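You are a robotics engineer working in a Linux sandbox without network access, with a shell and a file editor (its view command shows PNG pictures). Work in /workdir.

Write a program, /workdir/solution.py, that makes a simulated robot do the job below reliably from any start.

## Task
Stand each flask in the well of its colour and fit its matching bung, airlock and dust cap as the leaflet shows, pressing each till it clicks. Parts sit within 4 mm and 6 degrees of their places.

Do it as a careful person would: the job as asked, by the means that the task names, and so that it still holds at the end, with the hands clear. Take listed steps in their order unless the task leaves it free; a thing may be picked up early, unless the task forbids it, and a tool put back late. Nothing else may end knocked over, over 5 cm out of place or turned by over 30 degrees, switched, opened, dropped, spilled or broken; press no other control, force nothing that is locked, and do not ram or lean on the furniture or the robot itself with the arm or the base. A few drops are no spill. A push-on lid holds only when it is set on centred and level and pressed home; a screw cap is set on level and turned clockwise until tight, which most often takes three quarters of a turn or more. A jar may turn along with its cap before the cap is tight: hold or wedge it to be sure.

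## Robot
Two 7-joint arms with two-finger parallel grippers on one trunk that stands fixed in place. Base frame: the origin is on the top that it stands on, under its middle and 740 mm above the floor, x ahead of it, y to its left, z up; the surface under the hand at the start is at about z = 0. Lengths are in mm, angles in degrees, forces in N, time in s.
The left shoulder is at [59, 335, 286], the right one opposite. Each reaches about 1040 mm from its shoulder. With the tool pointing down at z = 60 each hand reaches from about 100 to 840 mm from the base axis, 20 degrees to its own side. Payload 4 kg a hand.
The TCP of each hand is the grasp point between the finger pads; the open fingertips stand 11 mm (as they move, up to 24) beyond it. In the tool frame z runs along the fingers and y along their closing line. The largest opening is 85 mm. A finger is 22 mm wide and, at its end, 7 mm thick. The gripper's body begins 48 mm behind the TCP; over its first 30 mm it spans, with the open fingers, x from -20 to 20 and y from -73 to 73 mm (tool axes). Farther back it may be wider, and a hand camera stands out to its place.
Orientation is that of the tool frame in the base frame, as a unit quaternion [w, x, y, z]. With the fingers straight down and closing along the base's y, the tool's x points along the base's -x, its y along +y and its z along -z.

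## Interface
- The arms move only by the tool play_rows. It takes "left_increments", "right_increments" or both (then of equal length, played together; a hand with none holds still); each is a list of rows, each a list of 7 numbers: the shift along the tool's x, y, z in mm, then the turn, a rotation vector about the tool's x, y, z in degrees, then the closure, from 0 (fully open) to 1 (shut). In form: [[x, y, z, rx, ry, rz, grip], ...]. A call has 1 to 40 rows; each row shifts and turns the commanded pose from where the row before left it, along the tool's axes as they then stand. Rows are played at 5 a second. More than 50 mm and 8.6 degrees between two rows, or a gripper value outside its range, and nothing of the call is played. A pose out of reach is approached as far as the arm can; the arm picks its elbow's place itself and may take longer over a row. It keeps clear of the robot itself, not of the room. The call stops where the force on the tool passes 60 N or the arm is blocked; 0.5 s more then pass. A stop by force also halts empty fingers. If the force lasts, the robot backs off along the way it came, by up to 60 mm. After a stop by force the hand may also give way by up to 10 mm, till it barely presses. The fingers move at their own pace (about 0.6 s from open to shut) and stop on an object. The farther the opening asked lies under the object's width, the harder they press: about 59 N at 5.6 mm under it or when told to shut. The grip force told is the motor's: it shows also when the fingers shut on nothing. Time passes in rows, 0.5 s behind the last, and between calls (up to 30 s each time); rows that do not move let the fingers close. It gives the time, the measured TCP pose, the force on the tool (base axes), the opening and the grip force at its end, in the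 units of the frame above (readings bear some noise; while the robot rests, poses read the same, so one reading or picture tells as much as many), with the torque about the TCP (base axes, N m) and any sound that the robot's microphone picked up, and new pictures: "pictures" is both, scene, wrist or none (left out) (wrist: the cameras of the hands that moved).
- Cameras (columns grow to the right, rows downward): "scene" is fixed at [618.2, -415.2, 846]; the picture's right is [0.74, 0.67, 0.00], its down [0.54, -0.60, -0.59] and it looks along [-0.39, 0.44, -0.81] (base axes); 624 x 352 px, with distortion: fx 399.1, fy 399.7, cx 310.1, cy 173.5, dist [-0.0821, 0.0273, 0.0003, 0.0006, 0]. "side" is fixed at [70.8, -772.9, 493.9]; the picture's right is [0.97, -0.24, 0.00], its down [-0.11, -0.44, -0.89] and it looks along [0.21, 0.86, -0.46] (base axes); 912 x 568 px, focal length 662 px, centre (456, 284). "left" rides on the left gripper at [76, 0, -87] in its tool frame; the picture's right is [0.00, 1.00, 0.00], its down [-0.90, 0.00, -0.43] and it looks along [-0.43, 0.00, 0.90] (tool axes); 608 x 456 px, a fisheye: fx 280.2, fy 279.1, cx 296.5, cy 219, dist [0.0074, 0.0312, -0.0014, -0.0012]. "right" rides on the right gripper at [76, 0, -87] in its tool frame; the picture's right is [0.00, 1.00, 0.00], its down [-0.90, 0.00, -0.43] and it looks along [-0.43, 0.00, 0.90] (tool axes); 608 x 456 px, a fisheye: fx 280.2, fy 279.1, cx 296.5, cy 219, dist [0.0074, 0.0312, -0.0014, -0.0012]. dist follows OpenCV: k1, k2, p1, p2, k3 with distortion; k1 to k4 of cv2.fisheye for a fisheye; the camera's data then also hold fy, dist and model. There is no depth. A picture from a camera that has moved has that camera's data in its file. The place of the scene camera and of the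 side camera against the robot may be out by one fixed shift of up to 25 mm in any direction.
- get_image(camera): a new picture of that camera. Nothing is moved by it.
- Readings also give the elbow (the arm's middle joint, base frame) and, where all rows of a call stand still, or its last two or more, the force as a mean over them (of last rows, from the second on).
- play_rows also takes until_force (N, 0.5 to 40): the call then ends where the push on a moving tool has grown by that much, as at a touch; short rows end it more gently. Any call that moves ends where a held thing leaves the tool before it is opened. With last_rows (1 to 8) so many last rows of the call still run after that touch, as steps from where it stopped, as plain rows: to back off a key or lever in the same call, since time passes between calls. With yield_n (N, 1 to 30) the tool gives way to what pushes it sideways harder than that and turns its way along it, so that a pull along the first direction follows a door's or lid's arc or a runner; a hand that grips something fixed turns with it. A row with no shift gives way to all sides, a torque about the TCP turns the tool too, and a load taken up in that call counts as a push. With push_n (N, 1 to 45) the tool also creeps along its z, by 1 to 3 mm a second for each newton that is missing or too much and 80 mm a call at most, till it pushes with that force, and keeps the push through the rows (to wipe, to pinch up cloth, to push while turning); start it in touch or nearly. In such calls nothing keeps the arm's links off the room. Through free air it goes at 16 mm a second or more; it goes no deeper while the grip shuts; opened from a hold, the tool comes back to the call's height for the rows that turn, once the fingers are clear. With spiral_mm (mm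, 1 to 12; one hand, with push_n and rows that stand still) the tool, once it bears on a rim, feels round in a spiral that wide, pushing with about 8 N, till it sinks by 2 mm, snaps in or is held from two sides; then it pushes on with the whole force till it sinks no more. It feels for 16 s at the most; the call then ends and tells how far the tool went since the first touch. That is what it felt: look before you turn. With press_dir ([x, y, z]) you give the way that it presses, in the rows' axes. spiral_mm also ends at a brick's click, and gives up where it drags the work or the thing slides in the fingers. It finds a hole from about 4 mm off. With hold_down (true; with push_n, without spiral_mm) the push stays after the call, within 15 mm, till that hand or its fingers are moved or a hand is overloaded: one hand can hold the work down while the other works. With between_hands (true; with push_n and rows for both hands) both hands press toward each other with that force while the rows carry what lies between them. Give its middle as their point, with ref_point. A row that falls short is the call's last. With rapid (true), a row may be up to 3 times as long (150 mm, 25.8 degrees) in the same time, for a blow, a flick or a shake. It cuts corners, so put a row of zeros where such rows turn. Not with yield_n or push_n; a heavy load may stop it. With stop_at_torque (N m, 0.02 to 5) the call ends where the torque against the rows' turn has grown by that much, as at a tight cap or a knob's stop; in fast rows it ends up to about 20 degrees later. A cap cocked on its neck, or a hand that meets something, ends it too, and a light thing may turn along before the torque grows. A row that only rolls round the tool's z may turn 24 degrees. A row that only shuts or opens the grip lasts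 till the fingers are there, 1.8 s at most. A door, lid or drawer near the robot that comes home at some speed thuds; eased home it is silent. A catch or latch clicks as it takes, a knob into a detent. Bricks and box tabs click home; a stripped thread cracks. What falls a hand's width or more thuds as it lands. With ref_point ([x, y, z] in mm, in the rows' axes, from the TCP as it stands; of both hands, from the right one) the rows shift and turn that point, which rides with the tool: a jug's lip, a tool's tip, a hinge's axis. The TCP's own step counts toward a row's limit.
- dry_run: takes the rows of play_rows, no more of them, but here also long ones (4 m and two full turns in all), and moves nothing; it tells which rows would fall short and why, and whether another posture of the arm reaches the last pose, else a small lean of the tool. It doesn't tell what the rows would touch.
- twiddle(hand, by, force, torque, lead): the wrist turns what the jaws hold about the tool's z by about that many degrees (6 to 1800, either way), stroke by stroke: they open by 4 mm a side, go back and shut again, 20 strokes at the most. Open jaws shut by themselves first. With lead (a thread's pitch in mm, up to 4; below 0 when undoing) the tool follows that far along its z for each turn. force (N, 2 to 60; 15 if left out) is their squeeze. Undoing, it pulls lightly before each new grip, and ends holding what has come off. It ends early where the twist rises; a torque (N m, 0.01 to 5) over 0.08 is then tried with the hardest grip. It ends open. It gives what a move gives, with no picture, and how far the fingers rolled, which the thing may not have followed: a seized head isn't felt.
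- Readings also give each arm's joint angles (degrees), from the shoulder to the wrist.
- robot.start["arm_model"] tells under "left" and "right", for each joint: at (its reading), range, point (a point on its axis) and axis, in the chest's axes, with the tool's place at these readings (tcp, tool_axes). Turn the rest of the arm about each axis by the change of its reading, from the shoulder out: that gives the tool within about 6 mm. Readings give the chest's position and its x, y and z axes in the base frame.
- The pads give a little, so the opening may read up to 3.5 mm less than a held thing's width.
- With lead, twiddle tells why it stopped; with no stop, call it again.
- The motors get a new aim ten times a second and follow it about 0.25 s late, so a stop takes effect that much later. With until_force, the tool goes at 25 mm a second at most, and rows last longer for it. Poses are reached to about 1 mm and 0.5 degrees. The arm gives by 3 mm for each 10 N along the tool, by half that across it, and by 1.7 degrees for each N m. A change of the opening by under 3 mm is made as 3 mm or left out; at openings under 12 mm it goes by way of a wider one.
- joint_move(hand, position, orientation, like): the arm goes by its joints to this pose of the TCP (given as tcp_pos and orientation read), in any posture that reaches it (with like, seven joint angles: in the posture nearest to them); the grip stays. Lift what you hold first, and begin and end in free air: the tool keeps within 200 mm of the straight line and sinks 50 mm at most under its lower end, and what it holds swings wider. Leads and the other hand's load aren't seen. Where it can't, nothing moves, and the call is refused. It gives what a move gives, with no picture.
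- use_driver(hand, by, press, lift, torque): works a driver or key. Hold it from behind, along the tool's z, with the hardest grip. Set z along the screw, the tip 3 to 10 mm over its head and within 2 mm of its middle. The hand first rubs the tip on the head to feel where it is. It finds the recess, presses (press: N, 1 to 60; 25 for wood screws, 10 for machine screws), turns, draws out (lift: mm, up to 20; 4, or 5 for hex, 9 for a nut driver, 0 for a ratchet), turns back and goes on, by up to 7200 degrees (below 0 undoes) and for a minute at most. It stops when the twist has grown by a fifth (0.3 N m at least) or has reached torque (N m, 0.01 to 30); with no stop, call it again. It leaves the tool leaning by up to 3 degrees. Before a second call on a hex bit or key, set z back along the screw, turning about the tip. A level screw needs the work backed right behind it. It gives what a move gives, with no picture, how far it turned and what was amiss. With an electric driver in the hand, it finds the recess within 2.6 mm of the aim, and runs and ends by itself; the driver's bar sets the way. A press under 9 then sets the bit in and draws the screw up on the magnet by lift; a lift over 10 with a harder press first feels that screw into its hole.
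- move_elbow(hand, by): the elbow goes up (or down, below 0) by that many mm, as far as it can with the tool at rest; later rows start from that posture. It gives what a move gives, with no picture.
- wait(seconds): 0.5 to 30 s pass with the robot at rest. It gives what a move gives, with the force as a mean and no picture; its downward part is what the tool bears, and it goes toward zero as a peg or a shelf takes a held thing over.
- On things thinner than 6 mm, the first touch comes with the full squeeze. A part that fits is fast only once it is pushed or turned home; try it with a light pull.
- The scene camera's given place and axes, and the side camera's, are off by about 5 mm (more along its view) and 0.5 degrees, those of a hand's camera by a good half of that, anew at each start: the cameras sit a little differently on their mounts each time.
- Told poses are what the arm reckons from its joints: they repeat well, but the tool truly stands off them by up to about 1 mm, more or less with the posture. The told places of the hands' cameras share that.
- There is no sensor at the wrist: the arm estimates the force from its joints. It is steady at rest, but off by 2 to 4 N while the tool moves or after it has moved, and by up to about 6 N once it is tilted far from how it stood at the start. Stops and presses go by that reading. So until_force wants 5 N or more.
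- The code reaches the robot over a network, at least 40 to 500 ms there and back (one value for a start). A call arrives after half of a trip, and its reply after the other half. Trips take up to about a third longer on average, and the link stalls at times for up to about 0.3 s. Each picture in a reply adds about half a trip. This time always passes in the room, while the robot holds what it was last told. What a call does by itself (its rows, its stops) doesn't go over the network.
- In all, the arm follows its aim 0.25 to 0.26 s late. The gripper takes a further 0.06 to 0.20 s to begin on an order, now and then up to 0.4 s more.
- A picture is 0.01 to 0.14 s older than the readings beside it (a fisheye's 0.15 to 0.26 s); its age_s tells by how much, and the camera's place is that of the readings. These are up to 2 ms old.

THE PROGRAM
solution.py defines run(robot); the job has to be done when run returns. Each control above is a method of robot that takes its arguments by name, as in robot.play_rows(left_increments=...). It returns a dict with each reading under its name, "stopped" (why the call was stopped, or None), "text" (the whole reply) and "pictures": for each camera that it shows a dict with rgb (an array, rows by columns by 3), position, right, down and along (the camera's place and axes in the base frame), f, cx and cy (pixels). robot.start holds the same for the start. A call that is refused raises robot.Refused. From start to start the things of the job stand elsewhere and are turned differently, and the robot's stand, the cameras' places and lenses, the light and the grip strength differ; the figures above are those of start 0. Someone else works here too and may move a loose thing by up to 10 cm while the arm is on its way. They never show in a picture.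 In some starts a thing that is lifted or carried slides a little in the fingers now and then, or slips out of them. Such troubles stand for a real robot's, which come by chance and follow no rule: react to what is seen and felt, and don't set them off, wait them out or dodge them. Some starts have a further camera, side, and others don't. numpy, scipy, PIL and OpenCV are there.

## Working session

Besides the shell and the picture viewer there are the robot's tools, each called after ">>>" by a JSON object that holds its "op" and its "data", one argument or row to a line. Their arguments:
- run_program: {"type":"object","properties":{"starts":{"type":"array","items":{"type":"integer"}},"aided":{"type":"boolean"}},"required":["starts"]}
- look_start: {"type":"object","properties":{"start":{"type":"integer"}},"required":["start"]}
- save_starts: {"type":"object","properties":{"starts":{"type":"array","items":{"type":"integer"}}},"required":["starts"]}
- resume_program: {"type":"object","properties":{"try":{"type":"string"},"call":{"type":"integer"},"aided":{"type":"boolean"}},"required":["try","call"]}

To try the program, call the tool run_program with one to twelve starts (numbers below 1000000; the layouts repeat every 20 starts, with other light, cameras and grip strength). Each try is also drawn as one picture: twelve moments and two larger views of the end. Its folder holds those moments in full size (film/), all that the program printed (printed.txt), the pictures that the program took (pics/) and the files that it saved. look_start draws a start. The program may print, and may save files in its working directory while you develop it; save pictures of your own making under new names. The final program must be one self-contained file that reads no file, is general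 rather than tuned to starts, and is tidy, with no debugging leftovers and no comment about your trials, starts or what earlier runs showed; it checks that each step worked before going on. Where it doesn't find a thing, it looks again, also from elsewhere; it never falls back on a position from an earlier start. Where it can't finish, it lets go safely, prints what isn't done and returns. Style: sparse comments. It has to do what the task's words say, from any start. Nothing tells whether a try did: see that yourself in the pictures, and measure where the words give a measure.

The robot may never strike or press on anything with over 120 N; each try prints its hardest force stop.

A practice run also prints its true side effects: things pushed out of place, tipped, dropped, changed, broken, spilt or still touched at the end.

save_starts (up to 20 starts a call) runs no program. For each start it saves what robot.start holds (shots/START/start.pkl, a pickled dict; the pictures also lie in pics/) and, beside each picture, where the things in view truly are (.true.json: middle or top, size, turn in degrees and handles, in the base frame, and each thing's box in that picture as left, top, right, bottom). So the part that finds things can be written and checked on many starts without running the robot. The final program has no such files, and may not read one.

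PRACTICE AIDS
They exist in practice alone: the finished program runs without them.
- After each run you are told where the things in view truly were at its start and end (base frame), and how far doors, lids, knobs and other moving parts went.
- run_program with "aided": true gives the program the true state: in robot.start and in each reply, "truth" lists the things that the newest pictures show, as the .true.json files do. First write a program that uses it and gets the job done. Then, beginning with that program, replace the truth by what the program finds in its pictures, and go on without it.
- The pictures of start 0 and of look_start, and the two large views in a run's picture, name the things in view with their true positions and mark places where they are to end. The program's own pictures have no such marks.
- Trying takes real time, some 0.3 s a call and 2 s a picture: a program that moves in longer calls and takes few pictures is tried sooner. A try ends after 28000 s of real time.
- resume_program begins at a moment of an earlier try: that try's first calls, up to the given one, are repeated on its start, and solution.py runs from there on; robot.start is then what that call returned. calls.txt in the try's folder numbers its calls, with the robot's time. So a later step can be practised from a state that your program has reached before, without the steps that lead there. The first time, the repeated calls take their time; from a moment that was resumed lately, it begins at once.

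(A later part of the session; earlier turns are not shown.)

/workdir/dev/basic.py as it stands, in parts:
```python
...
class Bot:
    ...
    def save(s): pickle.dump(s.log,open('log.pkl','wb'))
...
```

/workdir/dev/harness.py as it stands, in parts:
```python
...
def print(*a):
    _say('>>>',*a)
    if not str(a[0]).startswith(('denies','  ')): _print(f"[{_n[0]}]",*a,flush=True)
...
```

```bash
cd /workdir; cat src/25_things.py; cat src/40_scene.py
```

```text
# ---------------------------------------------------------------- the things of the job

COLOURS = ("yellow", "green", "red")
BOARD_TOP, RACK_TOP, STAND_TOP = 9.0, 26.0, 45.0
WELL_PITCH, WELL_RADIUS, MARK_OFFSET, MARK_HALF = 88.0, 29.6, -38.0, np.array([31.0, 5.0])
BOARD_HALF, STAND_HALF = np.array([310.0, 130.0]), np.array([135.0, 45.0])
LEAFLET_HALF_WIDTH, LEAFLET_RUN, LEAFLET_HEIGHT = 210.0, 140.0, 265.0


@dataclass(frozen=True, eq=False)
class Kind:
    """A round part. Heights run along its axis from the end that goes in; discs are (radius, from, to)."""
    name: str
    length: float
    middle: float
    body: tuple      # discs that bound it
    painted: tuple   # discs that show its colour
    grips: tuple     # discs that the fingers may take
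    rims: tuple      # circles (radius, height) that show as edges
    flanks: tuple    # pairs of circles between which its side shows as an edge
    rests: tuple     # (tilt, height of its middle) in which it lies still
    seat: float      # z of its lower end when fitted
    entry: float     # how deep it goes in

    @property
    def extent(self):
        return max(np.hypot(radius, end - self.middle) for radius, *ends in self.painted for end in ends)

    def hang(self, rise):
        """How far its lowest point lies under its middle when the axis has this z."""
        return np.max([radius * np.sqrt(np.maximum(1 - rise ** 2, 0)) + (self.middle - end) * rise
                       for radius, *ends in self.body for end in ends], axis=0)


FLASK = Kind(
    "flask", length=122, middle=45, seat=27, entry=18, rests=((0, 45), (92, 28)),
    body=((29.2, 0, 78), (26.5, 78, 92), (21, 92, 103), (16, 103, 122)),
    painted=((25.3, 4, 84.5), (29.3, 27, 67.5)), grips=((16, 103, 122), (29, 6, 72)),
    rims=((24.8, 84.5), (29.3, 67.5), (29.3, 60), (29.3, 34.5), (29.3, 27), (25.5, 4), (16, 122), (11, 122)),
    flanks=(((29, 2), (29, 27)), ((29.3, 27), (29.3, 67.5)), ((26, 70), (24.8, 84.5)), ((26, 5), (26, 27)),
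            ((26, 88), (16, 103)), ((16, 103), (16, 122))))
BUNG = Kind(
    "bung", length=27, middle=15, seat=137, entry=12, rests=((0, 15), (63, 14.7), (90, 15.5), (180, 12)),
    body=((9.5, 0, 3), (11, 3, 12), (15.5, 12, 27)), painted=((10.5, 0, 12), (15.5, 12, 27)), grips=((15.5, 12, 27),),
    rims=((15.5, 27), (5, 27), (15.5, 12), (9.5, 0), (5, 0)), flanks=(((15.5, 12), (15.5, 27)), ((11, 3), (11, 12))))
AIRLOCK = Kind(
    "airlock", length=60, middle=37, seat=148, entry=16, rests=((90, 15), (180, 23)),
    body=((4.5, 0, 16), (15, 18, 60)), painted=((4.5, 0, 16), (10.5, 16, 21), (12.5, 18.5, 21), (14.6, 21, 60)),
    grips=((15, 21, 60), (4.5, 0, 16)), rims=((14.6, 60), (14.6, 21), (10, 16), (3.5, 0)), flanks=(((14.6, 21), (14.6, 60)), ((4.5, 2), (4.5, 16))))
CAP = Kind(
    "dust cap", length=14, middle=7, seat=199, entry=9, rests=((0, 7), (90, 18.5), (180, 7)),
    body=((18.5, 0, 14),), painted=((18.5, 0, 12.5), (17, 12.5, 14)), grips=((18.5, 0, 14),),
    rims=((17, 14), (18.5, 12.5), (18.5, 0), (15.5, 0)), flanks=(((18.5, 0), (18.5, 12.5)),))
KINDS = (FLASK, BUNG, AIRLOCK, CAP)


@dataclass(frozen=True, eq=False)
class Part:
    kind: Kind
    colour: str
    centre: np.ndarray
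    axis: np.ndarray

    key = property(lambda self: (self.kind, self.colour))

    def __str__(self):
        return f"{self.colour} {self.kind.name}"

    def at(self, height):
        """The point of its axis at this height over its lower end."""
        return self.centre + np.multiply.outer(np.asarray(height) - self.kind.middle, self.axis)

    def moved(self, position, rot):
        return replace(self, centre=position + rot @ self.centre, axis=rot @ self.axis)

    def seen_from(self, position, rot):
        return self.moved(-position @ rot, rot.T)

    def reversed(self):
        return replace(self, axis=-self.axis)

    def solids(self, shrink=0.0):
        return [Cylinder(self.at(low), self.at(high), radius - shrink) for radius, low, high in self.kind.body]

    def balls(self):
        """Balls that cover it."""
        return np.array([(*self.at(height), 1.15 * radius) for radius, low, high in self.kind.body
                         for height in np.linspace(low, high, int((high - low) / radius) + 2)])

    def skin(self):
        """Points all over its surface."""
        ring = heading(np.arange(0, 360, 22.5)) @ frame_along(self.axis).T
        return np.vstack([self.at(height) + radius * ring for radius, low, high in self.kind.body
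                          for height in np.linspace(low, high, int((high - low) / 12) + 2)])


@dataclass(frozen=True)
class Spot:
    """Where something lies on the table."""
    x: float
    y: float
    yaw: float

    rot = property(lambda self: turn(2, self.yaw))

    def point(self, local):
        return np.asarray(local, float) @ self.rot.T + [self.x, self.y, 0]

    def local(self, points):
        return (points - [self.x, self.y, 0]) @ self.rot

    def box(self, centre, half):
        return Box(self.point(centre), half, self.rot)


# ---------------------------------------------------------------- what is where

TABLE_X, TABLE_Y = np.arange(-120, 800, 3.0), np.arange(-780, 740, 3.0)


def agreement(views, points, *names, among="seen"):
    """For each layer, the share of the views that show it at the points."""
    sums = np.zeros((len(names) + 1, len(points)), np.float32)
    for view in views:
        weight = view.sharpness(points)
        near = np.flatnonzero(weight > 0.05)
        if len(near):
            sums[:, near] += np.array(view.sample(points[near], *names, among)) * weight[near]
    return sums[:-1] / (sums[-1] + 0.1)


def border(half, inset, count=60):
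    x, y = half - inset
    corners = np.array([(x, y), (-x, y), (-x, -y), (x, -y), (x, y)])
    lengths = np.cumsum([0, x, y, x, y])
    return np.column_stack([np.interp(np.linspace(0, lengths[-1], count, endpoint=False), lengths, c) for c in corners.T])


def find_spot(views, pattern, xs, ys, yaws):
    """Best place and score of a pattern: (layer, height, points that should show it, points that should not)."""
    maps = [agreement(views, grid(TABLE_X, TABLE_Y, [z]), name).reshape(len(TABLE_X), -1) for name, z, _, _ in pattern]

    def lookup(image, spots, points):
        x, y = np.moveaxis(spots[:, None, :2] + points @ transposed(turn(2, spots[:, 2])[:, :2, :2]), -1, 0)
        return cv2.remap(image, np.float32(y - TABLE_Y[0]) / 3, np.float32(x - TABLE_X[0]) / 3, cv2.INTER_LINEAR).mean(1)

    spots, step = grid(xs, ys, yaws), np.array([v[1] - v[0] for v in (xs, ys, yaws)], float)
    for _ in range(6):
        scores = np.concatenate([np.mean([lookup(image, chunk, yes) - lookup(image, chunk, no)
                                          for image, (_, _, yes, no) in zip(maps, pattern)], 0)
                                 for chunk in np.array_split(spots, len(spots) // 10000 + 1)])
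        best, step = spots[np.argsort(-scores)[:8]], step / 2
        spots = np.unique((best[:, None] + grid(*[(-1, 0, 1)] * 3) * step).reshape(-1, 3), axis=0)
    return Spot(*best[0]), scores.max()


def mark_centre(view, stand, along, colour):
    """Where a view shows the middle of a well's mark, in the camera's axes; None unless all of it shows."""
    us, vs = np.arange(-44, 44.1, 0.5), np.arange(-16, 16.1, 0.5)
    points = stand.point(grid(us + along, vs + MARK_OFFSET, [STAND_TOP])).reshape(len(us), len(vs), 3)
    shown = view.sample(points, colour)[0]
    blobs, count = ndimage.label(shown > 0.3)
    if count == 0 or view.sharpness(points.mean((0, 1))) < 0.5:
        return None
    blob = blobs == 1 + np.bincount(blobs.ravel())[1:].argmax()
    length, width = np.sqrt(12 * stand.local(points[blob])[:, :2].var(0))
    if not (60.5 < length < 66.5 and 8.5 < width < 14.5):
        return None
    return (np.average(points[blob], 0, shown[blob]) - view.origin) @ view.axes


def mark_offset(view, stand, along, sight):
    """How far from its reckoned place a view shows a well's mark."""
    ray = view.axes @ sight
    return view.origin + ray * (STAND_TOP - view.origin[2]) / ray[2] - stand.point([along, MARK_OFFSET, STAND_TOP])


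class Scene:
    def __init__(self):
        self.board = self.stand = self.leaflet = None
        self.wells = {}
        self.supports, self.cloth = [], []
        self.parts = {}
        self.fitted = set()
        self.mirages = []

    def walls(self):
        """The ends of the table, with a margin that is given up as far as a part is seen to lie in it."""
        corner = np.array([self.board.x + 440, self.board.y + 585] if self.board else [700, 555])
        x, y = np.minimum(np.vstack([corner] + [part.skin()[:, :2] for part in self.parts.values()]).max(0), corner + 20)
        return [Box([x + 500, 0, 500], [500, 3000, 1500]), Box([0, y + 500, 500], [3000, 500, 1500]),
                Box([400, corner[1] - 1750, 0], [600, 500, 200])]

    def leaflet_solids(self):
        half = np.array([LEAFLET_HALF_WIDTH, LEAFLET_RUN / 2, LEAFLET_HEIGHT / 2])
        return [Wedge(self.leaflet.point([0, half[1], half[2]]), half, self.leaflet.rot),
                self.leaflet.box([0, LEAFLET_RUN + 25, 60], [LEAFLET_HALF_WIDTH, 30, 60])]

    def solids(self, without=()):
        """All that is in the way, less the parts with these keys."""
        if self.stand is None:
            return MAST + self.walls() + [Wedge([500, 0, 135], [450, 75, 140], turn(2, -90)), Box([650, 0, 0], [75, 450, 275]),
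                                          Box([300, 0, 0], [300, 700, 140])]
        loose = [solid for key, part in self.parts.items() if key not in without for solid in part.solids()]
        return MAST + self.walls() + self.leaflet_solids() + self.supports + self.cloth + loose

    def well(self, colour):
        return self.stand.point([self.wells[colour], 0, 0])

    def seated(self, kind, colour):
        return Part(kind, colour, self.well(colour) + (kind.seat + kind.middle) * UP, UP)

    def find_stand(self, views):
        """The stand, the place of each colour's well on it, and a score. A known stand whose marks show where they were is kept."""
        def mark(along):
            return grid(along + np.array([-22, 0, 22]), [MARK_OFFSET])

        def shown(stand, along):
            return agreement(views, stand.point(np.column_stack([mark(along), np.full(3, STAND_TOP)])), *COLOURS).mean(1)

        if self.stand is not None and len({along for _, along, _ in self.sights(views, self.stand)}) > 1:
            return self.stand, self.wells, 1.0
        places = np.array([-1, 0, 1]) * WELL_PITCH
        marks = {colour: mark(along) for colour, along in self.wells.items()} or {"paint": np.vstack([mark(along) for along in places])}
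        stand, score = find_spot(
            views, [("slate", STAND_TOP, border(STAND_HALF, 14, 24), border(STAND_HALF, -10, 24))]
            + [(layer, STAND_TOP, points, points * [1, -1]) for layer, points in marks.items()],
            np.arange(120, 600, 9), np.arange(-380, 450, 9), np.arange(0, 360, 5))
        order = optimize.linear_sum_assignment([-shown(stand, along) for along in places])[1]
        return stand, self.wells or {COLOURS[colour]: along for colour, along in zip(order, places)}, score

    def sights(self, views, stand):
        """Where the views show whole marks near their reckoned places."""
        sights = [(view, along, mark_centre(view, stand, along, colour)) for view in views for colour, along in self.wells.items()]
        return [sight for sight in sights if sight[2] is not None]

    def stand_offset(self, views):
        """How far from its reckoned place the views show the stand; a sight tells nothing along its own line."""
        weights, pull = np.diag([0.8, 0.8, 0.3]), np.zeros(3)
        for view, along, sight in self.sights(views, self.stand):
            ray = unit(view.axes @ sight)
            across = np.eye(3) - np.outer(ray, ray)
            weights, pull = weights + across, pull + across @ mark_offset(view, self.stand, along, sight)
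        return np.linalg.solve(weights, pull)

    def find_fixtures(self, views):
        """Finds board, stand, leaflet and cloth; tells whether they all showed."""
        board, board_score = find_spot(
            views, [("pale", BOARD_TOP, np.vstack([border(BOARD_HALF, i) for i in (3, 9)]),
                     np.vstack([border(BOARD_HALF, -i) for i in (3, 9)]))],
            np.arange(150, 470, 8), np.arange(-200, 280, 8), np.arange(-114, -65, 3))
        self.balance(views, board)
        stand, wells, stand_score = self.find_stand(views)
        foot, ends = np.linspace(-200, 200, 30), np.array([-1, 1]) * LEAFLET_HALF_WIDTH
        sides = [("paper", z, grid(np.outer(ends, (0.96, 0.98)).ravel(), [z * LEAFLET_RUN / LEAFLET_HEIGHT]),
                  grid(np.outer(ends, (1.02, 1.04)).ravel(), [z * LEAFLET_RUN / LEAFLET_HEIGHT])) for z in (20, 50, 90)]
        leaflet, leaflet_score = find_spot(
            views, [("paper", 3, grid(foot, (3, 8)), grid(foot, (-3, -8)))] * 3 + sides,
            np.arange(330, 660, 6), np.arange(-280, 300, 9), np.arange(-120, -59, 2))
        if DEBUG: print("  fixtures", np.round([board_score, stand_score, leaflet_score], 2))
        if board_score < 0.08 or stand_score < 0.35 or leaflet_score < 0.2:
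            return False
        self.board, self.leaflet, self.wells = board, leaflet, wells
        self.stand = self.calibrate(views, stand)
        self.supports = [board.box([0, 0, 0], [*BOARD_HALF, BOARD_TOP]), board.box([232.5, 25, 0], [57.5, 60, RACK_TOP]),
                         self.stand.box([0, 0, 0], [*STAND_HALF, STAND_TOP])]
        self.parts |= {key: self.seated(*key) for key in self.fitted}
        self.find_cloth(views)
        return True

    @staticmethod
    def balance(views, board):
        points = board.point(grid(np.arange(-300, 301, 15), np.arange(-120, 121, 15), [BOARD_TOP]))
        for camera in {view.camera for view in views}:
            own = [view for view in views if view.camera is camera]
            shown = np.vstack([rgb[wood > 0.5] for rgb, wood in (view.sample(points, "rgb", "wood") for view in own)])
            if len(shown) > 300:
                camera.gain = camera.gain * BOARD_COLOUR / np.median(shown, 0)
                for view in own:
                    view.layers = {}

    def calibrate(self, views, stand):
        """Adjusts the stand's place and the cameras' mounts till all views agree on the marks."""
        cameras, sights = list({view.camera: 0 for view in views}), self.sights(views, stand)
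        start = np.concatenate([[stand.x, stand.y, stand.yaw]] + [camera.mount for camera in cameras])
        doubt = np.concatenate([[5, 5, 3]] + [camera.doubt for camera in cameras])

        def errors(values):
            for camera, mount in zip(cameras, values[3:].reshape(-1, 6)):
                camera.mount = mount
            misses = [mark_offset(view, Spot(*values[:3]), along, sight)[:2] / 0.55 for view, along, sight in sights]
            return np.concatenate([np.arcsinh(misses).ravel(), (values - start) / doubt])

        best = optimize.least_squares(errors, start, diff_step=None, x_scale=doubt).x
        errors(best)
        for camera in cameras:
            if sum(sight[0].camera is camera for sight in sights) > 6:
                camera.doubt = np.repeat([0.2, 0.03], 3)
        return Spot(*best[:3])

    def find_cloth(self, views):
        floor = grid(TABLE_X, TABLE_Y, [3])
        floor = floor[(agreement(views, floor, "cloth")[0] > 0.5) & (floor[:, 0] > self.board.x - 400)]
        points = (floor[:, None] + np.multiply.outer(np.arange(0, 120, 3), UP)).reshape(-1, 3)
        points = points[agreement(views, points, "cloth")[0] > 0.7] if len(floor) > 100 else []
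        self.cloth = [Voxels(points, 3.0)] if len(points) > 100 else []

    def screens(self, part):
        """What may hide a part from a camera."""
        others = [other for key, other in self.parts.items() if key != (part.kind, part.colour) and other.kind is FLASK]
        return MAST + self.supports + self.leaflet_solids() + [
            Cylinder(other.at(3), other.at(84), 27) for other in others]

    def rays(self, views, part, margin, step=None):
        known = [other for (kind, colour), other in self.parts.items() if colour == part.colour and kind is not part.kind]
        mark = self.stand.box([self.wells[part.colour], MARK_OFFSET, STAND_TOP], [*MARK_HALF, 0])
        return Rays(views, part.colour, part.centre, part.kind.extent + margin, step or part.kind.extent / 11,
                    self.screens(part), known, mark, part.kind is FLASK)

    def floor(self, point):
        """The height of the surface under a point."""
        return max([0.0] + [box.half[2] for box in self.supports if box.distance(point * [1, 1, 0]) < 0])

    def rest_poses(self, part):
        """The ways in which a part may lie still near this pose."""
        kind, yaw, poses = part.kind, yaw_of(part.axis), []
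        for floor in {self.floor(part.centre + 7 * side) for side in heading(np.arange(0, 360, 90))}:
            holed = (kind, floor) in ((FLASK, STAND_TOP), (AIRLOCK, RACK_TOP))
            poses += [replace(part, axis=heading(yaw + back, tilt), centre=np.array([*part.centre[:2], floor + height]))
                      for tilt, height in kind.rests + holed * ((0, kind.middle - kind.entry),)
                      for back in ((0, 180) if tilt % 180 else (0,))]
        return [pose for pose in poses if abs(pose.centre[2] - part.centre[2]) < 8 + 0.25 * kind.extent]

    def rests(self, part):
        return any(norm(rest.centre - part.centre) < 1.5 and angle_between(rest.axis, part.axis) < 1 for rest in self.rest_poses(part))

    def leans(self, part):
        """Whether a part touches two things or more, as one does that lies aslant."""
        skin = part.skin()
        others = [other.solids() for key, other in self.parts.items() if key != (part.kind, part.colour)]
        groups = [[solid] for solid in self.supports + self.cloth] + [self.leaflet_solids(), MAST] + others
        gaps = [skin[:, 2].min()] + [min(solid.distance(skin).min() for solid in group) for group in groups]
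        return np.sum(np.array(gaps) < 3.5) > 1 and min(gaps[:4]) > -5

    def wrong_way(self, views, cap):
        """Whether a cap's pose has its ends mixed up: the top shows even, the hollow end with a dark inner wall."""
        ring = heading(np.arange(0, 360, 15)) @ frame_along(cap.axis).T
        disc, votes = np.multiply.outer(np.sqrt(np.linspace(10, 190, 10)), ring).reshape(-1, 3), 0.01 * cap.axis[2]
        for view in views:
            side = unit(view.origin - cap.centre) @ cap.axis
            face = cap.at(CAP.length * (side > 0)) + disc
            rgb, own, seen = view.sample(face, "rgb", cap.colour, "seen")
            if abs(side) > 0.25 and own.sum() > 0.95 * seen.sum() > 0.7 * len(face) and unhidden(view, face, self.screens(cap)).all():
                dark, bright = np.percentile(rgb.sum(-1), (12, 75))
                votes += view.sharpness(cap.centre) * np.sign(side) * np.clip(dark / bright - 0.6, -0.2, 0.2)
        return votes < 0

    def outline_fit(self, views, guess):
        """The pose near a guessed place whose outline suits the patch of its colour best, and how well it does."""
        rays = self.rays(views, guess, 14)
        if len(rays.points) < 50:
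            return guess, 0.0
        part = rough_fit(rays, guess, guess.kind.extent / 7, 120)
        return part, rays.match(part)[0]

    def best_pose(self, views, loose):
        """Tries the rest poses near an outline fit and free ones; the best and its score."""
        rays, screens, fits = self.rays(views, loose, 14, loose.kind.extent / 14), self.screens(loose), []
        least = rays.match(loose)[0] - 0.15
        for rest in self.rest_poses(loose):
            rest = rough_fit(rays, rest, np.array([3, 3, 0]), (0, 0, 40), count=100)
            if rays.match(rest)[0] > least:
                rest, clarity = fine_fit(rest, views, (10, 10, 0.2), (0, 0, 20), solids=screens)
                sunk = clearance(self.supports, rest.skin(), 0.0) < -4 and rest.axis[2] < 0.99
                fits.append((rest, clarity * (0.7 if sunk else 1)))
        for way in (loose, loose.reversed()):
            way, clarity = fine_fit(rough_fit(rays, way, 2, 12, count=100), views, 20, 30, solids=screens, reaches=(5, 3, 2))
            apart = all(angle_between(way.axis, rest.axis) > 7 or norm(way.centre - rest.centre) > 5 for rest, _ in fits)
            fits.append((way, clarity * (0.95 if apart and self.leans(way) else 0.75)))
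        if DEBUG: print("      ", loose.kind.name, [(round(angle_between(w.axis, UP)), round(np.degrees(np.arctan2(w.axis[1], w.axis[0]))), round(rays.match(w)[0], 2), round(float(c), 2)) for w, c in fits])
        fits = [(way, clarity * (0.6 if way.kind is CAP and self.wrong_way(views, way) else 1)) for way, clarity in fits]
        return max(((way, np.sqrt(clarity) * rays.match(way)[0]) for way, clarity in fits), key=lambda fit: fit[1])

    def missing(self):
        return len(self.parts) < len(KINDS) * len(COLOURS)

    def forget(self, views, near, radius):
        """Drops the loose parts near a place, and the fitted ones that the views show to be gone."""
        for key, part in list(self.parts.items()):
            if key in self.fitted:
                match, area = self.rays(views, part, 14).match(part)
                if match > 0.15 or area < 300:
                    continue
                self.fitted.remove(key)
            elif norm((part.centre - near)[:2]) > radius:
                continue
            del self.parts[key]

    def denies(self, views, part):
        """Whether the views show that a part is not at a pose: neither its colour nor its edges single that pose out."""
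        match, area = self.rays(views, part, 14).match(part)
        if DEBUG: print("denies", part, round(match, 2))
        if match > 0.7 or area < 150:
            return False
        here, *beside = (fine_fit(replace(part, centre=part.centre + shift), views, (2, 2, 0.5), 0.5, solids=self.screens(part), reaches=(3,))[1]
                         for shift in (0, *14 * heading(np.arange(0, 360, 60))))
        if DEBUG: print("denies", np.round([here, max(beside)], 2))
        return here < max(0.22, 1.08 * max(beside))

    def sits(self, part, within=3.5):
        """Whether a part stands in its place, though maybe not pressed home."""
        off = part.at([0, part.kind.length]) - self.seated(*part.key).at([0, part.kind.length])
        return norm(off[:, :2]).max() < within and np.abs(off[:, 2]).max() < max(0.5 * part.kind.entry, within)

    def refined(self, views, part):
        """A known part's pose from close views."""
        spread, swing = ((3, 3, 0.2), (0, 0, 5)) if self.rests(part) else (2, 4)
        return fine_fit(part, views, spread, swing, solids=self.screens(part), reaches=(4, 2))[0]

    def berths(self, part):
        """Poses on free, level ground in which a part may be set down, the better ones first."""
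        xs, ys = np.arange(-160, 170, 20) + self.board.x, np.arange(-420, 430, 20) + self.board.y
        points = grid(xs, ys, [20])
        things = [solid for solid in self.solids(without=[part.key]) if solid is not self.supports[0]]
        room = clearance(things, points[:, None], 0.0, most=90, table=-np.inf) - part.kind.extent
        level = np.abs(box_distance(np.abs(self.board.local(points)[:, :2]) - BOARD_HALF)) > part.kind.extent + 8
        merit = np.where(level & (room > 15), room - 0.05 * norm(points - [self.board.x, self.board.y, 0]), -np.inf)
        spots = []
        while len(spots) < 4 and merit.max() > -np.inf:
            spots.append(points[merit.argmax()])
            merit[norm(points - spots[-1]) < 70] = -np.inf
        for tilt, height in part.kind.rests:
            for spot, yaw in itertools.product(spots, (0, 180, 90, 270, 45, 135, 225, 315) if tilt else (0,)):
                if tilt < 100 and tilt != 63:
                    yield replace(part, centre=np.array([*spot[:2], self.floor(spot) + height]), axis=heading(yaw, tilt))

    def find_parts(self, views):
        """Looks for all parts whose place is not known."""
        for (under, kind), colour in itertools.product(zip(KINDS, KINDS[1:]), COLOURS):
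            if (under, colour) in self.fitted and (kind, colour) not in self.parts:
                part, score = self.identify(views, colour, [kind], self.seated(kind, colour).centre + 6 * UP)
                if score > 0.42 and part.centre[2] > kind.seat + kind.middle - 5:
                    self.parts[part.key] = part
        xs, ys = np.arange(-390, 440, 6) + self.board.x, np.arange(-700, 600, 6) + self.board.y
        points = grid(xs, ys, (7, 15, 23, 31, 40, 50, 60, 70))
        over = clearance(self.supports + self.cloth, points[:, None], 0.0)
        free = (over > 3) & (clearance(MAST, points[:, None], 0.0) > 3) & (
            clearance(self.leaflet_solids(), points[:, None] + UP * 5, 0.0) > 10)
        shown = dict(zip(COLOURS, agreement(views, points, *COLOURS, among="matt") * free))
        for kinds, blur, highest in (([FLASK], (7, 7, 3), 70), ([BUNG, AIRLOCK, CAP], (3, 3, 1), 32)):
            for colour in COLOURS:
                known = [solid for part in self.parts.values() for solid in part.solids()]
                heat = shown[colour] ** 2 * (clearance(known, points[:, None] + UP * 0.1, 0.0) > 5)
                heat = ndimage.uniform_filter(heat.reshape(len(xs), len(ys), -1), blur).ravel() * (over < highest)
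                self.pick_out(views, colour, [kind for kind in kinds if (kind, colour) not in self.parts], points, heat)

    def identify(self, views, colour, kinds, seed):
        """Which of the kinds lies at a place: its pose and score."""
        views = sorted(views, key=lambda view: -view.sharpness(seed) * view.sample(seed[None], "seen")[0][0])[:8]
        outlines = sorted((self.outline_fit(views, Part(kind, colour, seed, UP)) for kind in kinds), key=lambda fit: -fit[1])
        best = outlines[0][0], 0.0
        for loose, match in outlines:
            if match > max(0.45, outlines[0][1] - 0.15, best[1] / 0.75):
                best = max(best, self.best_pose(views, loose), key=lambda fit: fit[1])
        if DEBUG: print("   seed", colour, seed.round(), [(p.kind.name, round(m, 2)) for p, m in outlines], best[0].kind.name, round(float(best[1]), 2))
        return best

    def pick_out(self, views, colour, kinds, points, heat):
        """Tries the hottest places in turn; doubtful ones are tried again once the clear ones are known."""
        doubtful = []
        for _ in range(len(kinds) + 4):
            if heat.max() < 0.12 or not kinds:
                break
            seed = points[heat.argmax()]
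            part, score = self.identify(views, colour, kinds, seed)
            score -= 0.12 * (self.doubts(part) > 0)
            heat[norm(points - seed) < 25] = 0
            if score > (0.4 if part.kind is FLASK else 0.52):
                kinds = self.accept(part, kinds)
                heat[np.min([solid.distance(points) for solid in part.solids()], 0) < 16] = 0
            elif score > 0.28:
                doubtful.append((score, seed))
        for _, seed in sorted(doubtful, key=lambda entry: -entry[0]):
            if kinds:
                part, score = self.identify(views, colour, kinds, seed)
                kinds = self.accept(part, kinds) if score > 0.33 else kinds

    def doubts(self, part):
        """How often a close look has failed to confirm a part at this place."""
        return sum(other.colour == part.colour and norm(other.centre - part.centre) < 25 for other in self.mirages)

    def accept(self, part, kinds):
        taken = self.supports + [solid for other in self.parts.values() for solid in other.solids()]
        if clearance(taken, part.centre[None], 0.0) < 3:
            return kinds
        self.parts[part.key] = part
        return [kind for kind in kinds if kind is not part.kind]
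```

```bash
cd /workdir; cat > solution.py <<'EOF'
def run(robot):
    s = robot.start
    print({k: s.get(k) for k in ("time_s", "heard", "stopped", "left_force", "right_force", "left_tcp_pos", "right_tcp_pos", "left_opening", "right_opening")})
    r = robot.get_image(camera="scene")
    for t in r.get("truth") or []:
        if "bung" in t["name"] or "flask" in t["name"]:
            print(t["name"], t["centre"], t.get("tilt"))
EOF
```

```text
(no output)
```

>>> {"op": "resume_program", "data": {
  "try": "029_start117",
  "call": 239,
  "aided": true
}}

```text
start 117: the program ran to its end; ended at 525 s after 1 calls; force stops 0; side effects: none; picture: runs/030_start117/film.png
truly, at the start (base frame, mm): slate flask stand middle [350.0, 13.0, 27.0], turned -89.0 degrees; ginger flask middle [214.0, 183.0, 70.0], turned 13.0 degrees; nettle flask middle [211.0, 276.0, 70.0], turned -133.0 degrees; bramble flask middle [422.0, 213.0, 70.0], turned 30.0 degrees; rubber bung middle [206.0, -45.0, 23.0], turned 103.0 degrees; airlock middle [392.0, -144.0, 24.0], turned 74.0 degrees; dust cap middle [116.0, -173.0, 7.0], turned -121.0 degrees; rubber bung middle [234.0, 112.0, 23.0], turned -89.0 degrees; airlock middle [384.0, -371.0, 15.0], turned 94.0 degrees; dust cap middle [179.0, -227.0, 13.0], turned 107.0 degrees; rubber bung middle [398.0, 349.0, 15.0], turned -2.0 degrees; airlock middle [280.0, -328.0, 15.0], turned 174.0 degrees; dust cap middle [107.0, -68.0, 7.0], turned -138.0 degrees; airlock leaflet middle [616.0, -58.0, 133.0], turned -90.0 degrees; airlock parts board middle [315.0, 13.0, 13.0], turned -89.0 degrees; teal t-shirt middle [308.0, -539.0, 35.0], its own corners (two of the hem, then the upper outer ends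) [[333.0, -599.0, 1.0], [286.0, -548.0, 1.0], [319.0, -433.0, 1.0], [348.0, -515.0, 1.0]], the middle of its top edge [330.0, -523.0, 77.0], 17% lying open
truly, at the end (base frame, mm): slate flask stand middle [351.0, 13.0, 27.0], turned -90.0 degrees; ginger flask middle [350.0, 101.0, 88.0], turned 5.0 degrees; nettle flask middle [350.0, 13.0, 88.0], turned 155.0 degrees; bramble flask middle [351.0, -75.0, 88.0], turned -23.0 degrees; rubber bung middle [350.0, 101.0, 151.0], turned 163.0 degrees; airlock middle [392.0, -143.0, 24.0], turned 74.0 degrees; dust cap middle [116.0, -173.0, 7.0], turned -121.0 degrees; rubber bung middle [350.0, 13.0, 151.0], turned -127.0 degrees; airlock middle [384.0, -371.0, 15.0], turned 94.0 degrees; dust cap middle [179.0, -227.0, 13.0], turned 107.0 degrees; rubber bung middle [351.0, -75.0, 151.0], turned 165.0 degrees; airlock middle [280.0, -328.0, 15.0], turned 174.0 degrees; dust cap middle [107.0, -68.0, 7.0], turned -138.0 degrees; airlock parts board middle [316.0, 13.0, 13.0], turned -89.0 degrees; airlock leaflet middle [616.0, -58.0, 133.0], turned -90.0 degrees
{'time_s': 524.1, 'heard': None, 'stopped': None, 'left_force': [1.0, -1.9, -1.0], 'right_force': [1.2, -2.8, 1.0], 'left_tcp_pos': [350.5, 101.3, 245.3], 'right_tcp_pos': [225.5, 101.1, 274.0], 'left_opening': 46.8, 'right_opening': 85.2}
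slate flask stand [351.0, 13.0, 27.0] 0
ginger flask [350.0, 101.0, 88.0] 0
nettle flask [350.0, 13.0, 88.0] 0
bramble flask [351.0, -75.0, 88.0] 0
rubber bung [350.0, 101.0, 151.0] 0
rubber bung [350.0, 13.0, 151.0] 0
rubber bung [351.0, -75.0, 151.0] 0
```

```bash
cd /workdir; awk 'NR>=322{printf "%s:%s ", $1, substr($4,1,1)}' runs/029_start117/calls.txt; echo; head -3 runs/029_start117/calls.txt; ls runs/029_start117/pics | tail -70 | grep png | tr '\n' ' '
```

```text
322:p 323:g 324:g 325:j 326:p 327:j 328:j 329:g 330:j 331:g 332:p 333:j 334:g 335:p 336:p 337:p 338:j 339:j 340:j 341:g 342:g 343:p 344:p 345:p 346:p 347:p 348:j 349:j 350:j 351:j 352:g 353:j 354:j 355:g 356:j 357:g 358:p 359:j 360:g 361:p 362:p 363:p 364:j 365:p 366:j 367:g 368:g 369:p 370:p 371:g 372:g 373:p 374:p 375:p 376:p 377:p 378:p 379:p 380:p 381:p 382:p 383:p 384:p 385:p 386:p 387:g 388:g 389:j 390:p 391:j 392:j 393:j 394:g 395:j 396:j 397:g 398:j 399:j 400:g 401:p 402:j 403:g 404:p 405:p 406:p 407:p 408:j 409:j 410:j 411:g 412:g 413:p 414:p 415:g 416:g 417:p 418:p 419:p 420:p 421:p 422:p 423:p 424:p 425:p 426:p 427:p 428:g 429:g 430:j 431:p 432:j 433:j 434:g 435:j 436:g 437:p 438:j 439:g 440:p 441:p 442:p 443:j 444:j 445:j 446:g 447:g 448:p 449:p 450:g 451:g 452:p 453:p 454:p 455:p 456:p 457:p 458:p 459:p 460:p 461:p 462:p 463:p 464:p 465:g 466:g 467:j 468:p 469:j 470:g 471:j 472:g 473:p 474:j 475:g 476:p 477:p 478:p 479:j 480:j 481:j 482:j 483:g 484:g 485:p 486:p 487:g 488:g 489:p 490:p 491:p 492:p 493:p 494:p 495:p 496:p 497:p 498:p 499:p 500:p 501:p 502:p 503:p 504:p 505:p 506:g 507:g 508:j 509:j 510:p 511:j 512:g 513:j 514:g 515:j 516:j 517:g 518:j 519:j 
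1 3.0 s joint_move
2 5.0 s joint_move
3 5.3 s get_image
418_left.png 419_right.png 434_left.png 435_right.png 442_left.png 445_left.png 448_left.png 451_left.png 460_left.png 461_right.png 464_left.png 465_right.png 477_left.png 478_right.png 483_left.png 486_left.png 489_left.png 496_left.png 497_right.png 500_left.png 501_right.png 515_left.png 516_right.png 521_left.png 523_left.png 526_left.png 534_left.png 535_right.png 538_left.png 539_right.png 558_left.png 559_right.png 564_left.png 566_left.png 569_left.png 
```

View /workdir/runs/029_start117/film.png

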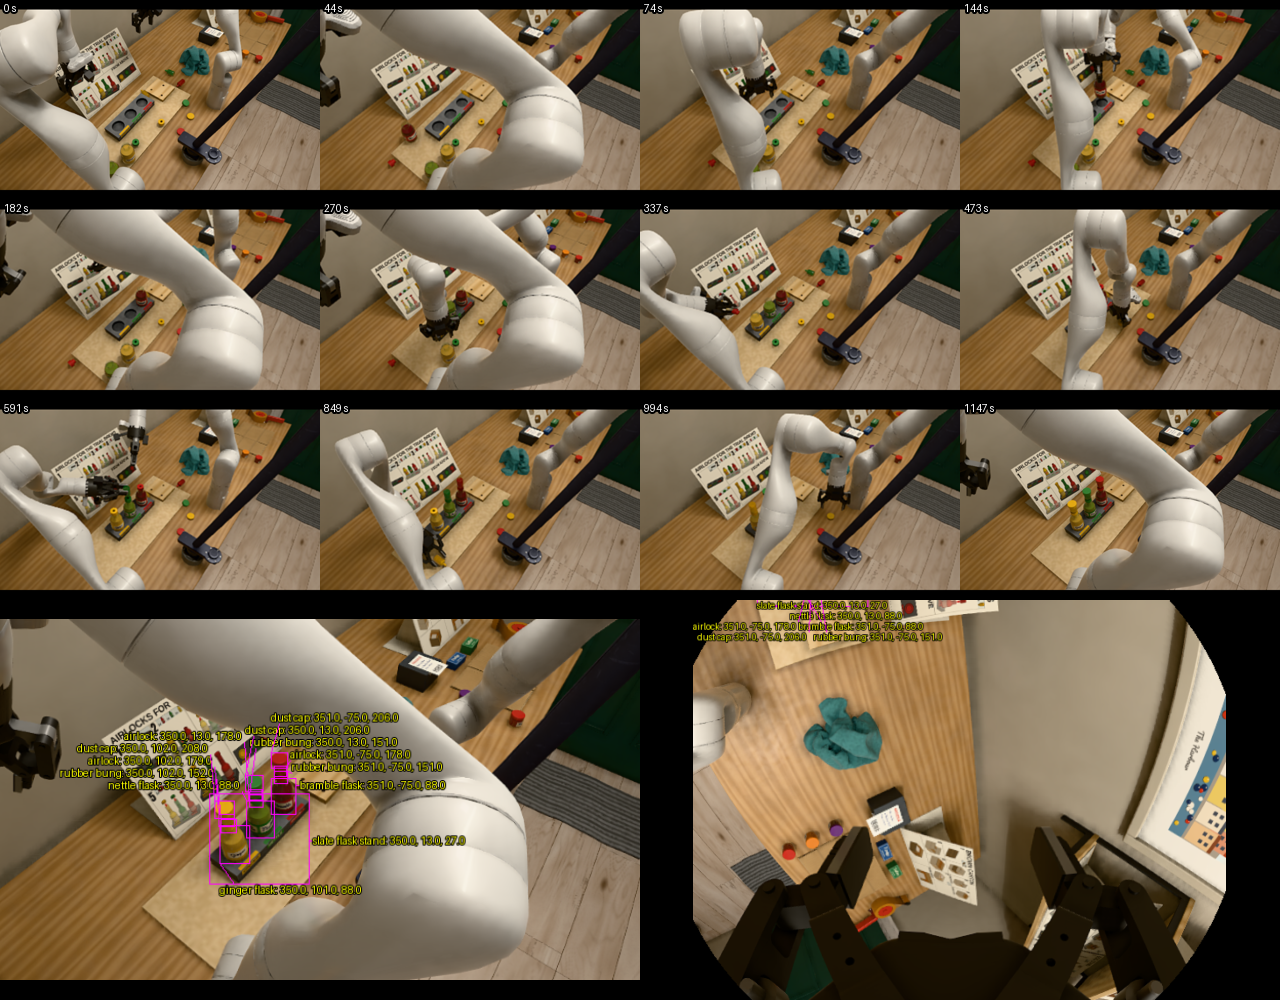

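>>> {"op": "resume_program", "data": {
  "try": "029_start117",
  "call": 386,
  "aided": true
}}

```text
start 117: the program ran to its end; ended at 895 s after 1 calls; force stops 0; side effects: none; picture: runs/031_start117/film.png
truly, at the start (base frame, mm): slate flask stand middle [350.0, 13.0, 27.0], turned -89.0 degrees; ginger flask middle [214.0, 183.0, 70.0], turned 13.0 degrees; nettle flask middle [211.0, 276.0, 70.0], turned -133.0 degrees; bramble flask middle [422.0, 213.0, 70.0], turned 30.0 degrees; rubber bung middle [206.0, -45.0, 23.0], turned 103.0 degrees; airlock middle [392.0, -144.0, 24.0], turned 74.0 degrees; dust cap middle [116.0, -173.0, 7.0], turned -121.0 degrees; rubber bung middle [234.0, 112.0, 23.0], turned -89.0 degrees; airlock middle [384.0, -371.0, 15.0], turned 94.0 degrees; dust cap middle [179.0, -227.0, 13.0], turned 107.0 degrees; rubber bung middle [398.0, 349.0, 15.0], turned -2.0 degrees; airlock middle [280.0, -328.0, 15.0], turned 174.0 degrees; dust cap middle [107.0, -68.0, 7.0], turned -138.0 degrees; airlock leaflet middle [616.0, -58.0, 133.0], turned -90.0 degrees; airlock parts board middle [315.0, 13.0, 13.0], turned -89.0 degrees; teal t-shirt middle [308.0, -539.0, 35.0], its own corners (two of the hem, then the upper outer ends) [[333.0, -599.0, 1.0], [286.0, -548.0, 1.0], [319.0, -433.0, 1.0], [348.0, -515.0, 1.0]], the middle of its top edge [330.0, -523.0, 77.0], 17% lying open
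truly, at the end (base frame, mm): slate flask stand middle [350.0, 13.0, 27.0], turned -90.0 degrees; ginger flask middle [350.0, 101.0, 88.0], turned 5.0 degrees; nettle flask middle [350.0, 13.0, 88.0], turned 155.0 degrees; bramble flask middle [350.0, -75.0, 88.0], turned -23.0 degrees; rubber bung middle [350.0, 101.0, 151.0], turned 163.0 degrees; airlock middle [350.0, 101.0, 178.0], turned 47.0 degrees; dust cap middle [116.0, -173.0, 7.0], turned -121.0 degrees; rubber bung middle [350.0, 13.0, 151.0], turned -127.0 degrees; airlock middle [350.0, 13.0, 178.0], turned 88.0 degrees; dust cap middle [179.0, -227.0, 13.0], turned 107.0 degrees; rubber bung middle [350.0, -75.0, 151.0], turned 165.0 degrees; airlock middle [350.0, -75.0, 178.0], turned -34.0 degrees; dust cap middle [107.0, -68.0, 7.0], turned -138.0 degrees; airlock parts board middle [315.0, 13.0, 13.0], turned -89.0 degrees; airlock leaflet middle [616.0, -58.0, 133.0], turned -90.0 degrees
{'time_s': 894.5, 'heard': None, 'stopped': None, 'left_force': [2.4, -0.4, -2.9], 'right_force': [1.1, -2.4, 0.1], 'left_tcp_pos': [354.9, 113.3, 268.0], 'right_tcp_pos': [392.2, -0.7, 268.7], 'left_opening': 46.1, 'right_opening': 85.2}
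slate flask stand [350.0, 13.0, 27.0] 0
ginger flask [350.0, 101.0, 88.0] 0
nettle flask [350.0, 13.0, 88.0] 0
bramble flask [350.0, -75.0, 88.0] 0
rubber bung [350.0, 101.0, 151.0] 0
rubber bung [350.0, 13.0, 151.0] 0
rubber bung [350.0, -75.0, 151.0] 0
```

```bash
cd /workdir; cat > solution.py <<'EOF'
def run(robot):
    s = robot.start
    print(s.get("text"))
    r = robot.get_image(camera="right")
    for t in r.get("truth") or []:
        if abs(t["centre"][1] - 101) < 15:
            print(t["name"], t["centre"], t.get("tilt"))
EOF
```

```text
(no output)
```

>>> {"op": "resume_program", "data": {
  "try": "029_start117",
  "call": 500,
  "aided": true
}}

```text
start 117: the program ran to its end; ended at 1110 s after 1 calls; force stops 0; side effects: bramble cap is still touched; picture: runs/032_start117/film.png
truly, at the start (base frame, mm): slate flask stand middle [350.0, 13.0, 27.0], turned -89.0 degrees; ginger flask middle [214.0, 183.0, 70.0], turned 13.0 degrees; nettle flask middle [211.0, 276.0, 70.0], turned -133.0 degrees; bramble flask middle [422.0, 213.0, 70.0], turned 30.0 degrees; rubber bung middle [206.0, -45.0, 23.0], turned 103.0 degrees; airlock middle [392.0, -144.0, 24.0], turned 74.0 degrees; dust cap middle [116.0, -173.0, 7.0], turned -121.0 degrees; rubber bung middle [234.0, 112.0, 23.0], turned -89.0 degrees; airlock middle [384.0, -371.0, 15.0], turned 94.0 degrees; dust cap middle [179.0, -227.0, 13.0], turned 107.0 degrees; rubber bung middle [398.0, 349.0, 15.0], turned -2.0 degrees; airlock middle [280.0, -328.0, 15.0], turned 174.0 degrees; dust cap middle [107.0, -68.0, 7.0], turned -138.0 degrees; airlock leaflet middle [616.0, -58.0, 133.0], turned -90.0 degrees; airlock parts board middle [315.0, 13.0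, 13.0], turned -89.0 degrees; teal t-shirt middle [308.0, -539.0, 35.0], its own corners (two of the hem, then the upper outer ends) [[333.0, -599.0, 1.0], [286.0, -548.0, 1.0], [319.0, -433.0, 1.0], [348.0, -515.0, 1.0]], the middle of its top edge [330.0, -523.0, 77.0], 17% lying open
truly, at the end (base frame, mm): slate flask stand middle [351.0, 13.0, 27.0], turned -90.0 degrees; ginger flask middle [350.0, 101.0, 88.0], turned 5.0 degrees; nettle flask middle [350.0, 13.0, 88.0], turned 154.0 degrees; bramble flask middle [351.0, -75.0, 88.0], turned -22.0 degrees; rubber bung middle [350.0, 101.0, 151.0], turned 163.0 degrees; airlock middle [350.0, 101.0, 178.0], turned 47.0 degrees; dust cap middle [350.0, 101.0, 208.0], turned -73.0 degrees; rubber bung middle [350.0, 13.0, 151.0], turned -128.0 degrees; airlock middle [350.0, 13.0, 178.0], turned 87.0 degrees; dust cap middle [350.0, 13.0, 206.0], turned 138.0 degrees; rubber bung middle [351.0, -75.0, 151.0], turned 165.0 degrees; airlock middle [351.0, -75.0, 178.0], turned -34.0 degrees; dust cap middle [351.0, -75.0, 206.0], turned -80.0 degrees; airlock parts board middle [316.0, 13.0, 13.0], turned -89.0 degrees; airlock leaflet middle [616.0, -58.0, 133.0], turned -90.0 degrees; teal t-shirt middle [308.0, -539.0, 35.0], its own corners (two of the hem, then the upper outer ends) [[333.0, -599.0, 1.0], [286.0, -548.0, 1.0], [319.0, -433.0, 1.0], [348.0, -515.0, 1.0]], the middle of its top edge [330.0, -523.0, 77.0], 17% lying open
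time_s: 1109.4
left_tcp_pos: [350.4, -75.0, 224.3]
left_orientation: [0.002, 0.966, -0.258, 0.006]
left_force: [2.1, -0.6, 12.0]
left_ft_torque: [0.19, 0.12, 0.24]
left_opening: 37.2
left_gripper_force: 45.0
left_joint angles: [53.4, 29.1, -1.5, 83.3, 1.0, 67.0, -25.2]
left_elbow: [186.0, 169.0, 653.9]
right_tcp_pos: [396.5, -154.0, 217.8]
right_orientation: [-0.612, 0.353, 0.613, 0.353]
right_force: [1.6, -2.8, -0.2]
right_ft_torque: [0.1, -0.43, 0.3]
right_opening: 85.2
right_gripper_force: 0.0
right_joint angles: [-28.9, 64.6, -30.2, 93.8, -39.0, 90.3, 144.0]
right_elbow: [388.0, -518.0, 469.0]
left joints allow a turn about the tool's z of: [250.0, -200.0]
chest position: [0.0, 0.1, 285.7]
chest axes: [[1.0, 0.0, 0.0002], [0.0, 1.0, 0.0], [-0.0002, 0.0, 1.0]]
ginger flask [350.0, 101.0, 88.0] 0
rubber bung [350.0, 101.0, 151.0] 0
airlock [350.0, 101.0, 178.0] 0
dust cap [350.0, 101.0, 208.0] 0
```

```bash
cd /workdir; python3 - <<'EOF'
from PIL import Image
fs=['534_left','535_right','538_left','539_right','558_left','559_right']
im=Image.new('RGB',(608*2,456*3))
for i,f in enumerate(fs): im.paste(Image.open(f'runs/029_start117/pics/{f}.png'),(608*(i%2),456*(i//2)))
im.save('a.png')
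EOF
```

```text
(no output)
```

View /workdir/a.png

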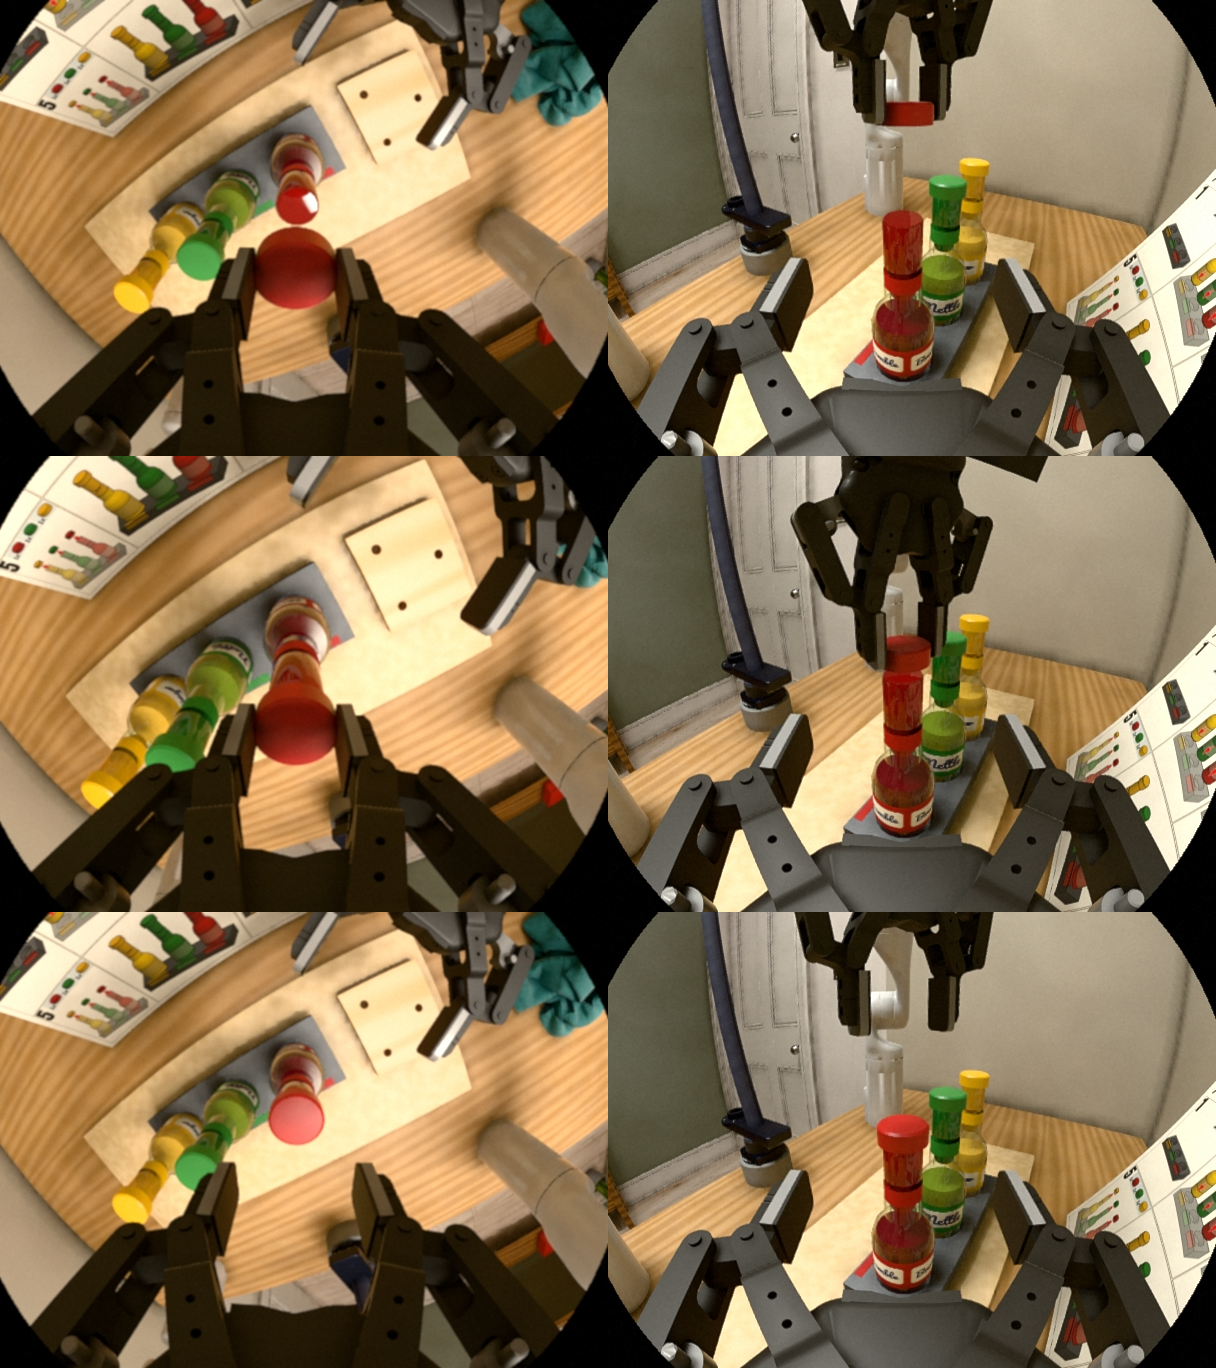

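```bash
cd /workdir; cat > solution.py <<'EOF'
def run(robot):
    s = robot.start
    print(s.get("text")[:330], s.get("heard"))
    for i in range(4):
        r = robot.get_image(camera="right")
        print([(t["name"][-5:], t["centre"], t.get("tilt")) for t in r.get("truth") or [] if abs(t["centre"][1] - 101) < 15])
        print(robot.wait(seconds=7.3).get("heard"))
EOF
python3 - <<'EOF'
from PIL import Image
fs=['460_left','461_right','464_left','465_right','477_left','478_right']
im=Image.new('RGB',(608*2,456*3))
for i,f in enumerate(fs): im.paste(Image.open(f'runs/029_start117/pics/{f}.png'),(608*(i%2),456*(i//2)))
im.save('a.png')
EOF
sed -n 413,430p runs/029_start117/calls.txt
```

```text
413 959.2 s play_rows
414 962.6 s play_rows
415 962.8 s get_image
416 963.2 s get_image
417 964.9 s play_rows
418 967.1 s play_rows
419 968.4 s play_rows
420 969.6 s play_rows
421 971.0 s play_rows
422 972.3 s play_rows
423 973.7 s play_rows
424 974.8 s play_rows
425 976.0 s play_rows
426 977.3 s play_rows
427 979.1 s play_rows
428 979.4 s get_image
429 979.8 s get_image
430 985.3 s joint_move
```

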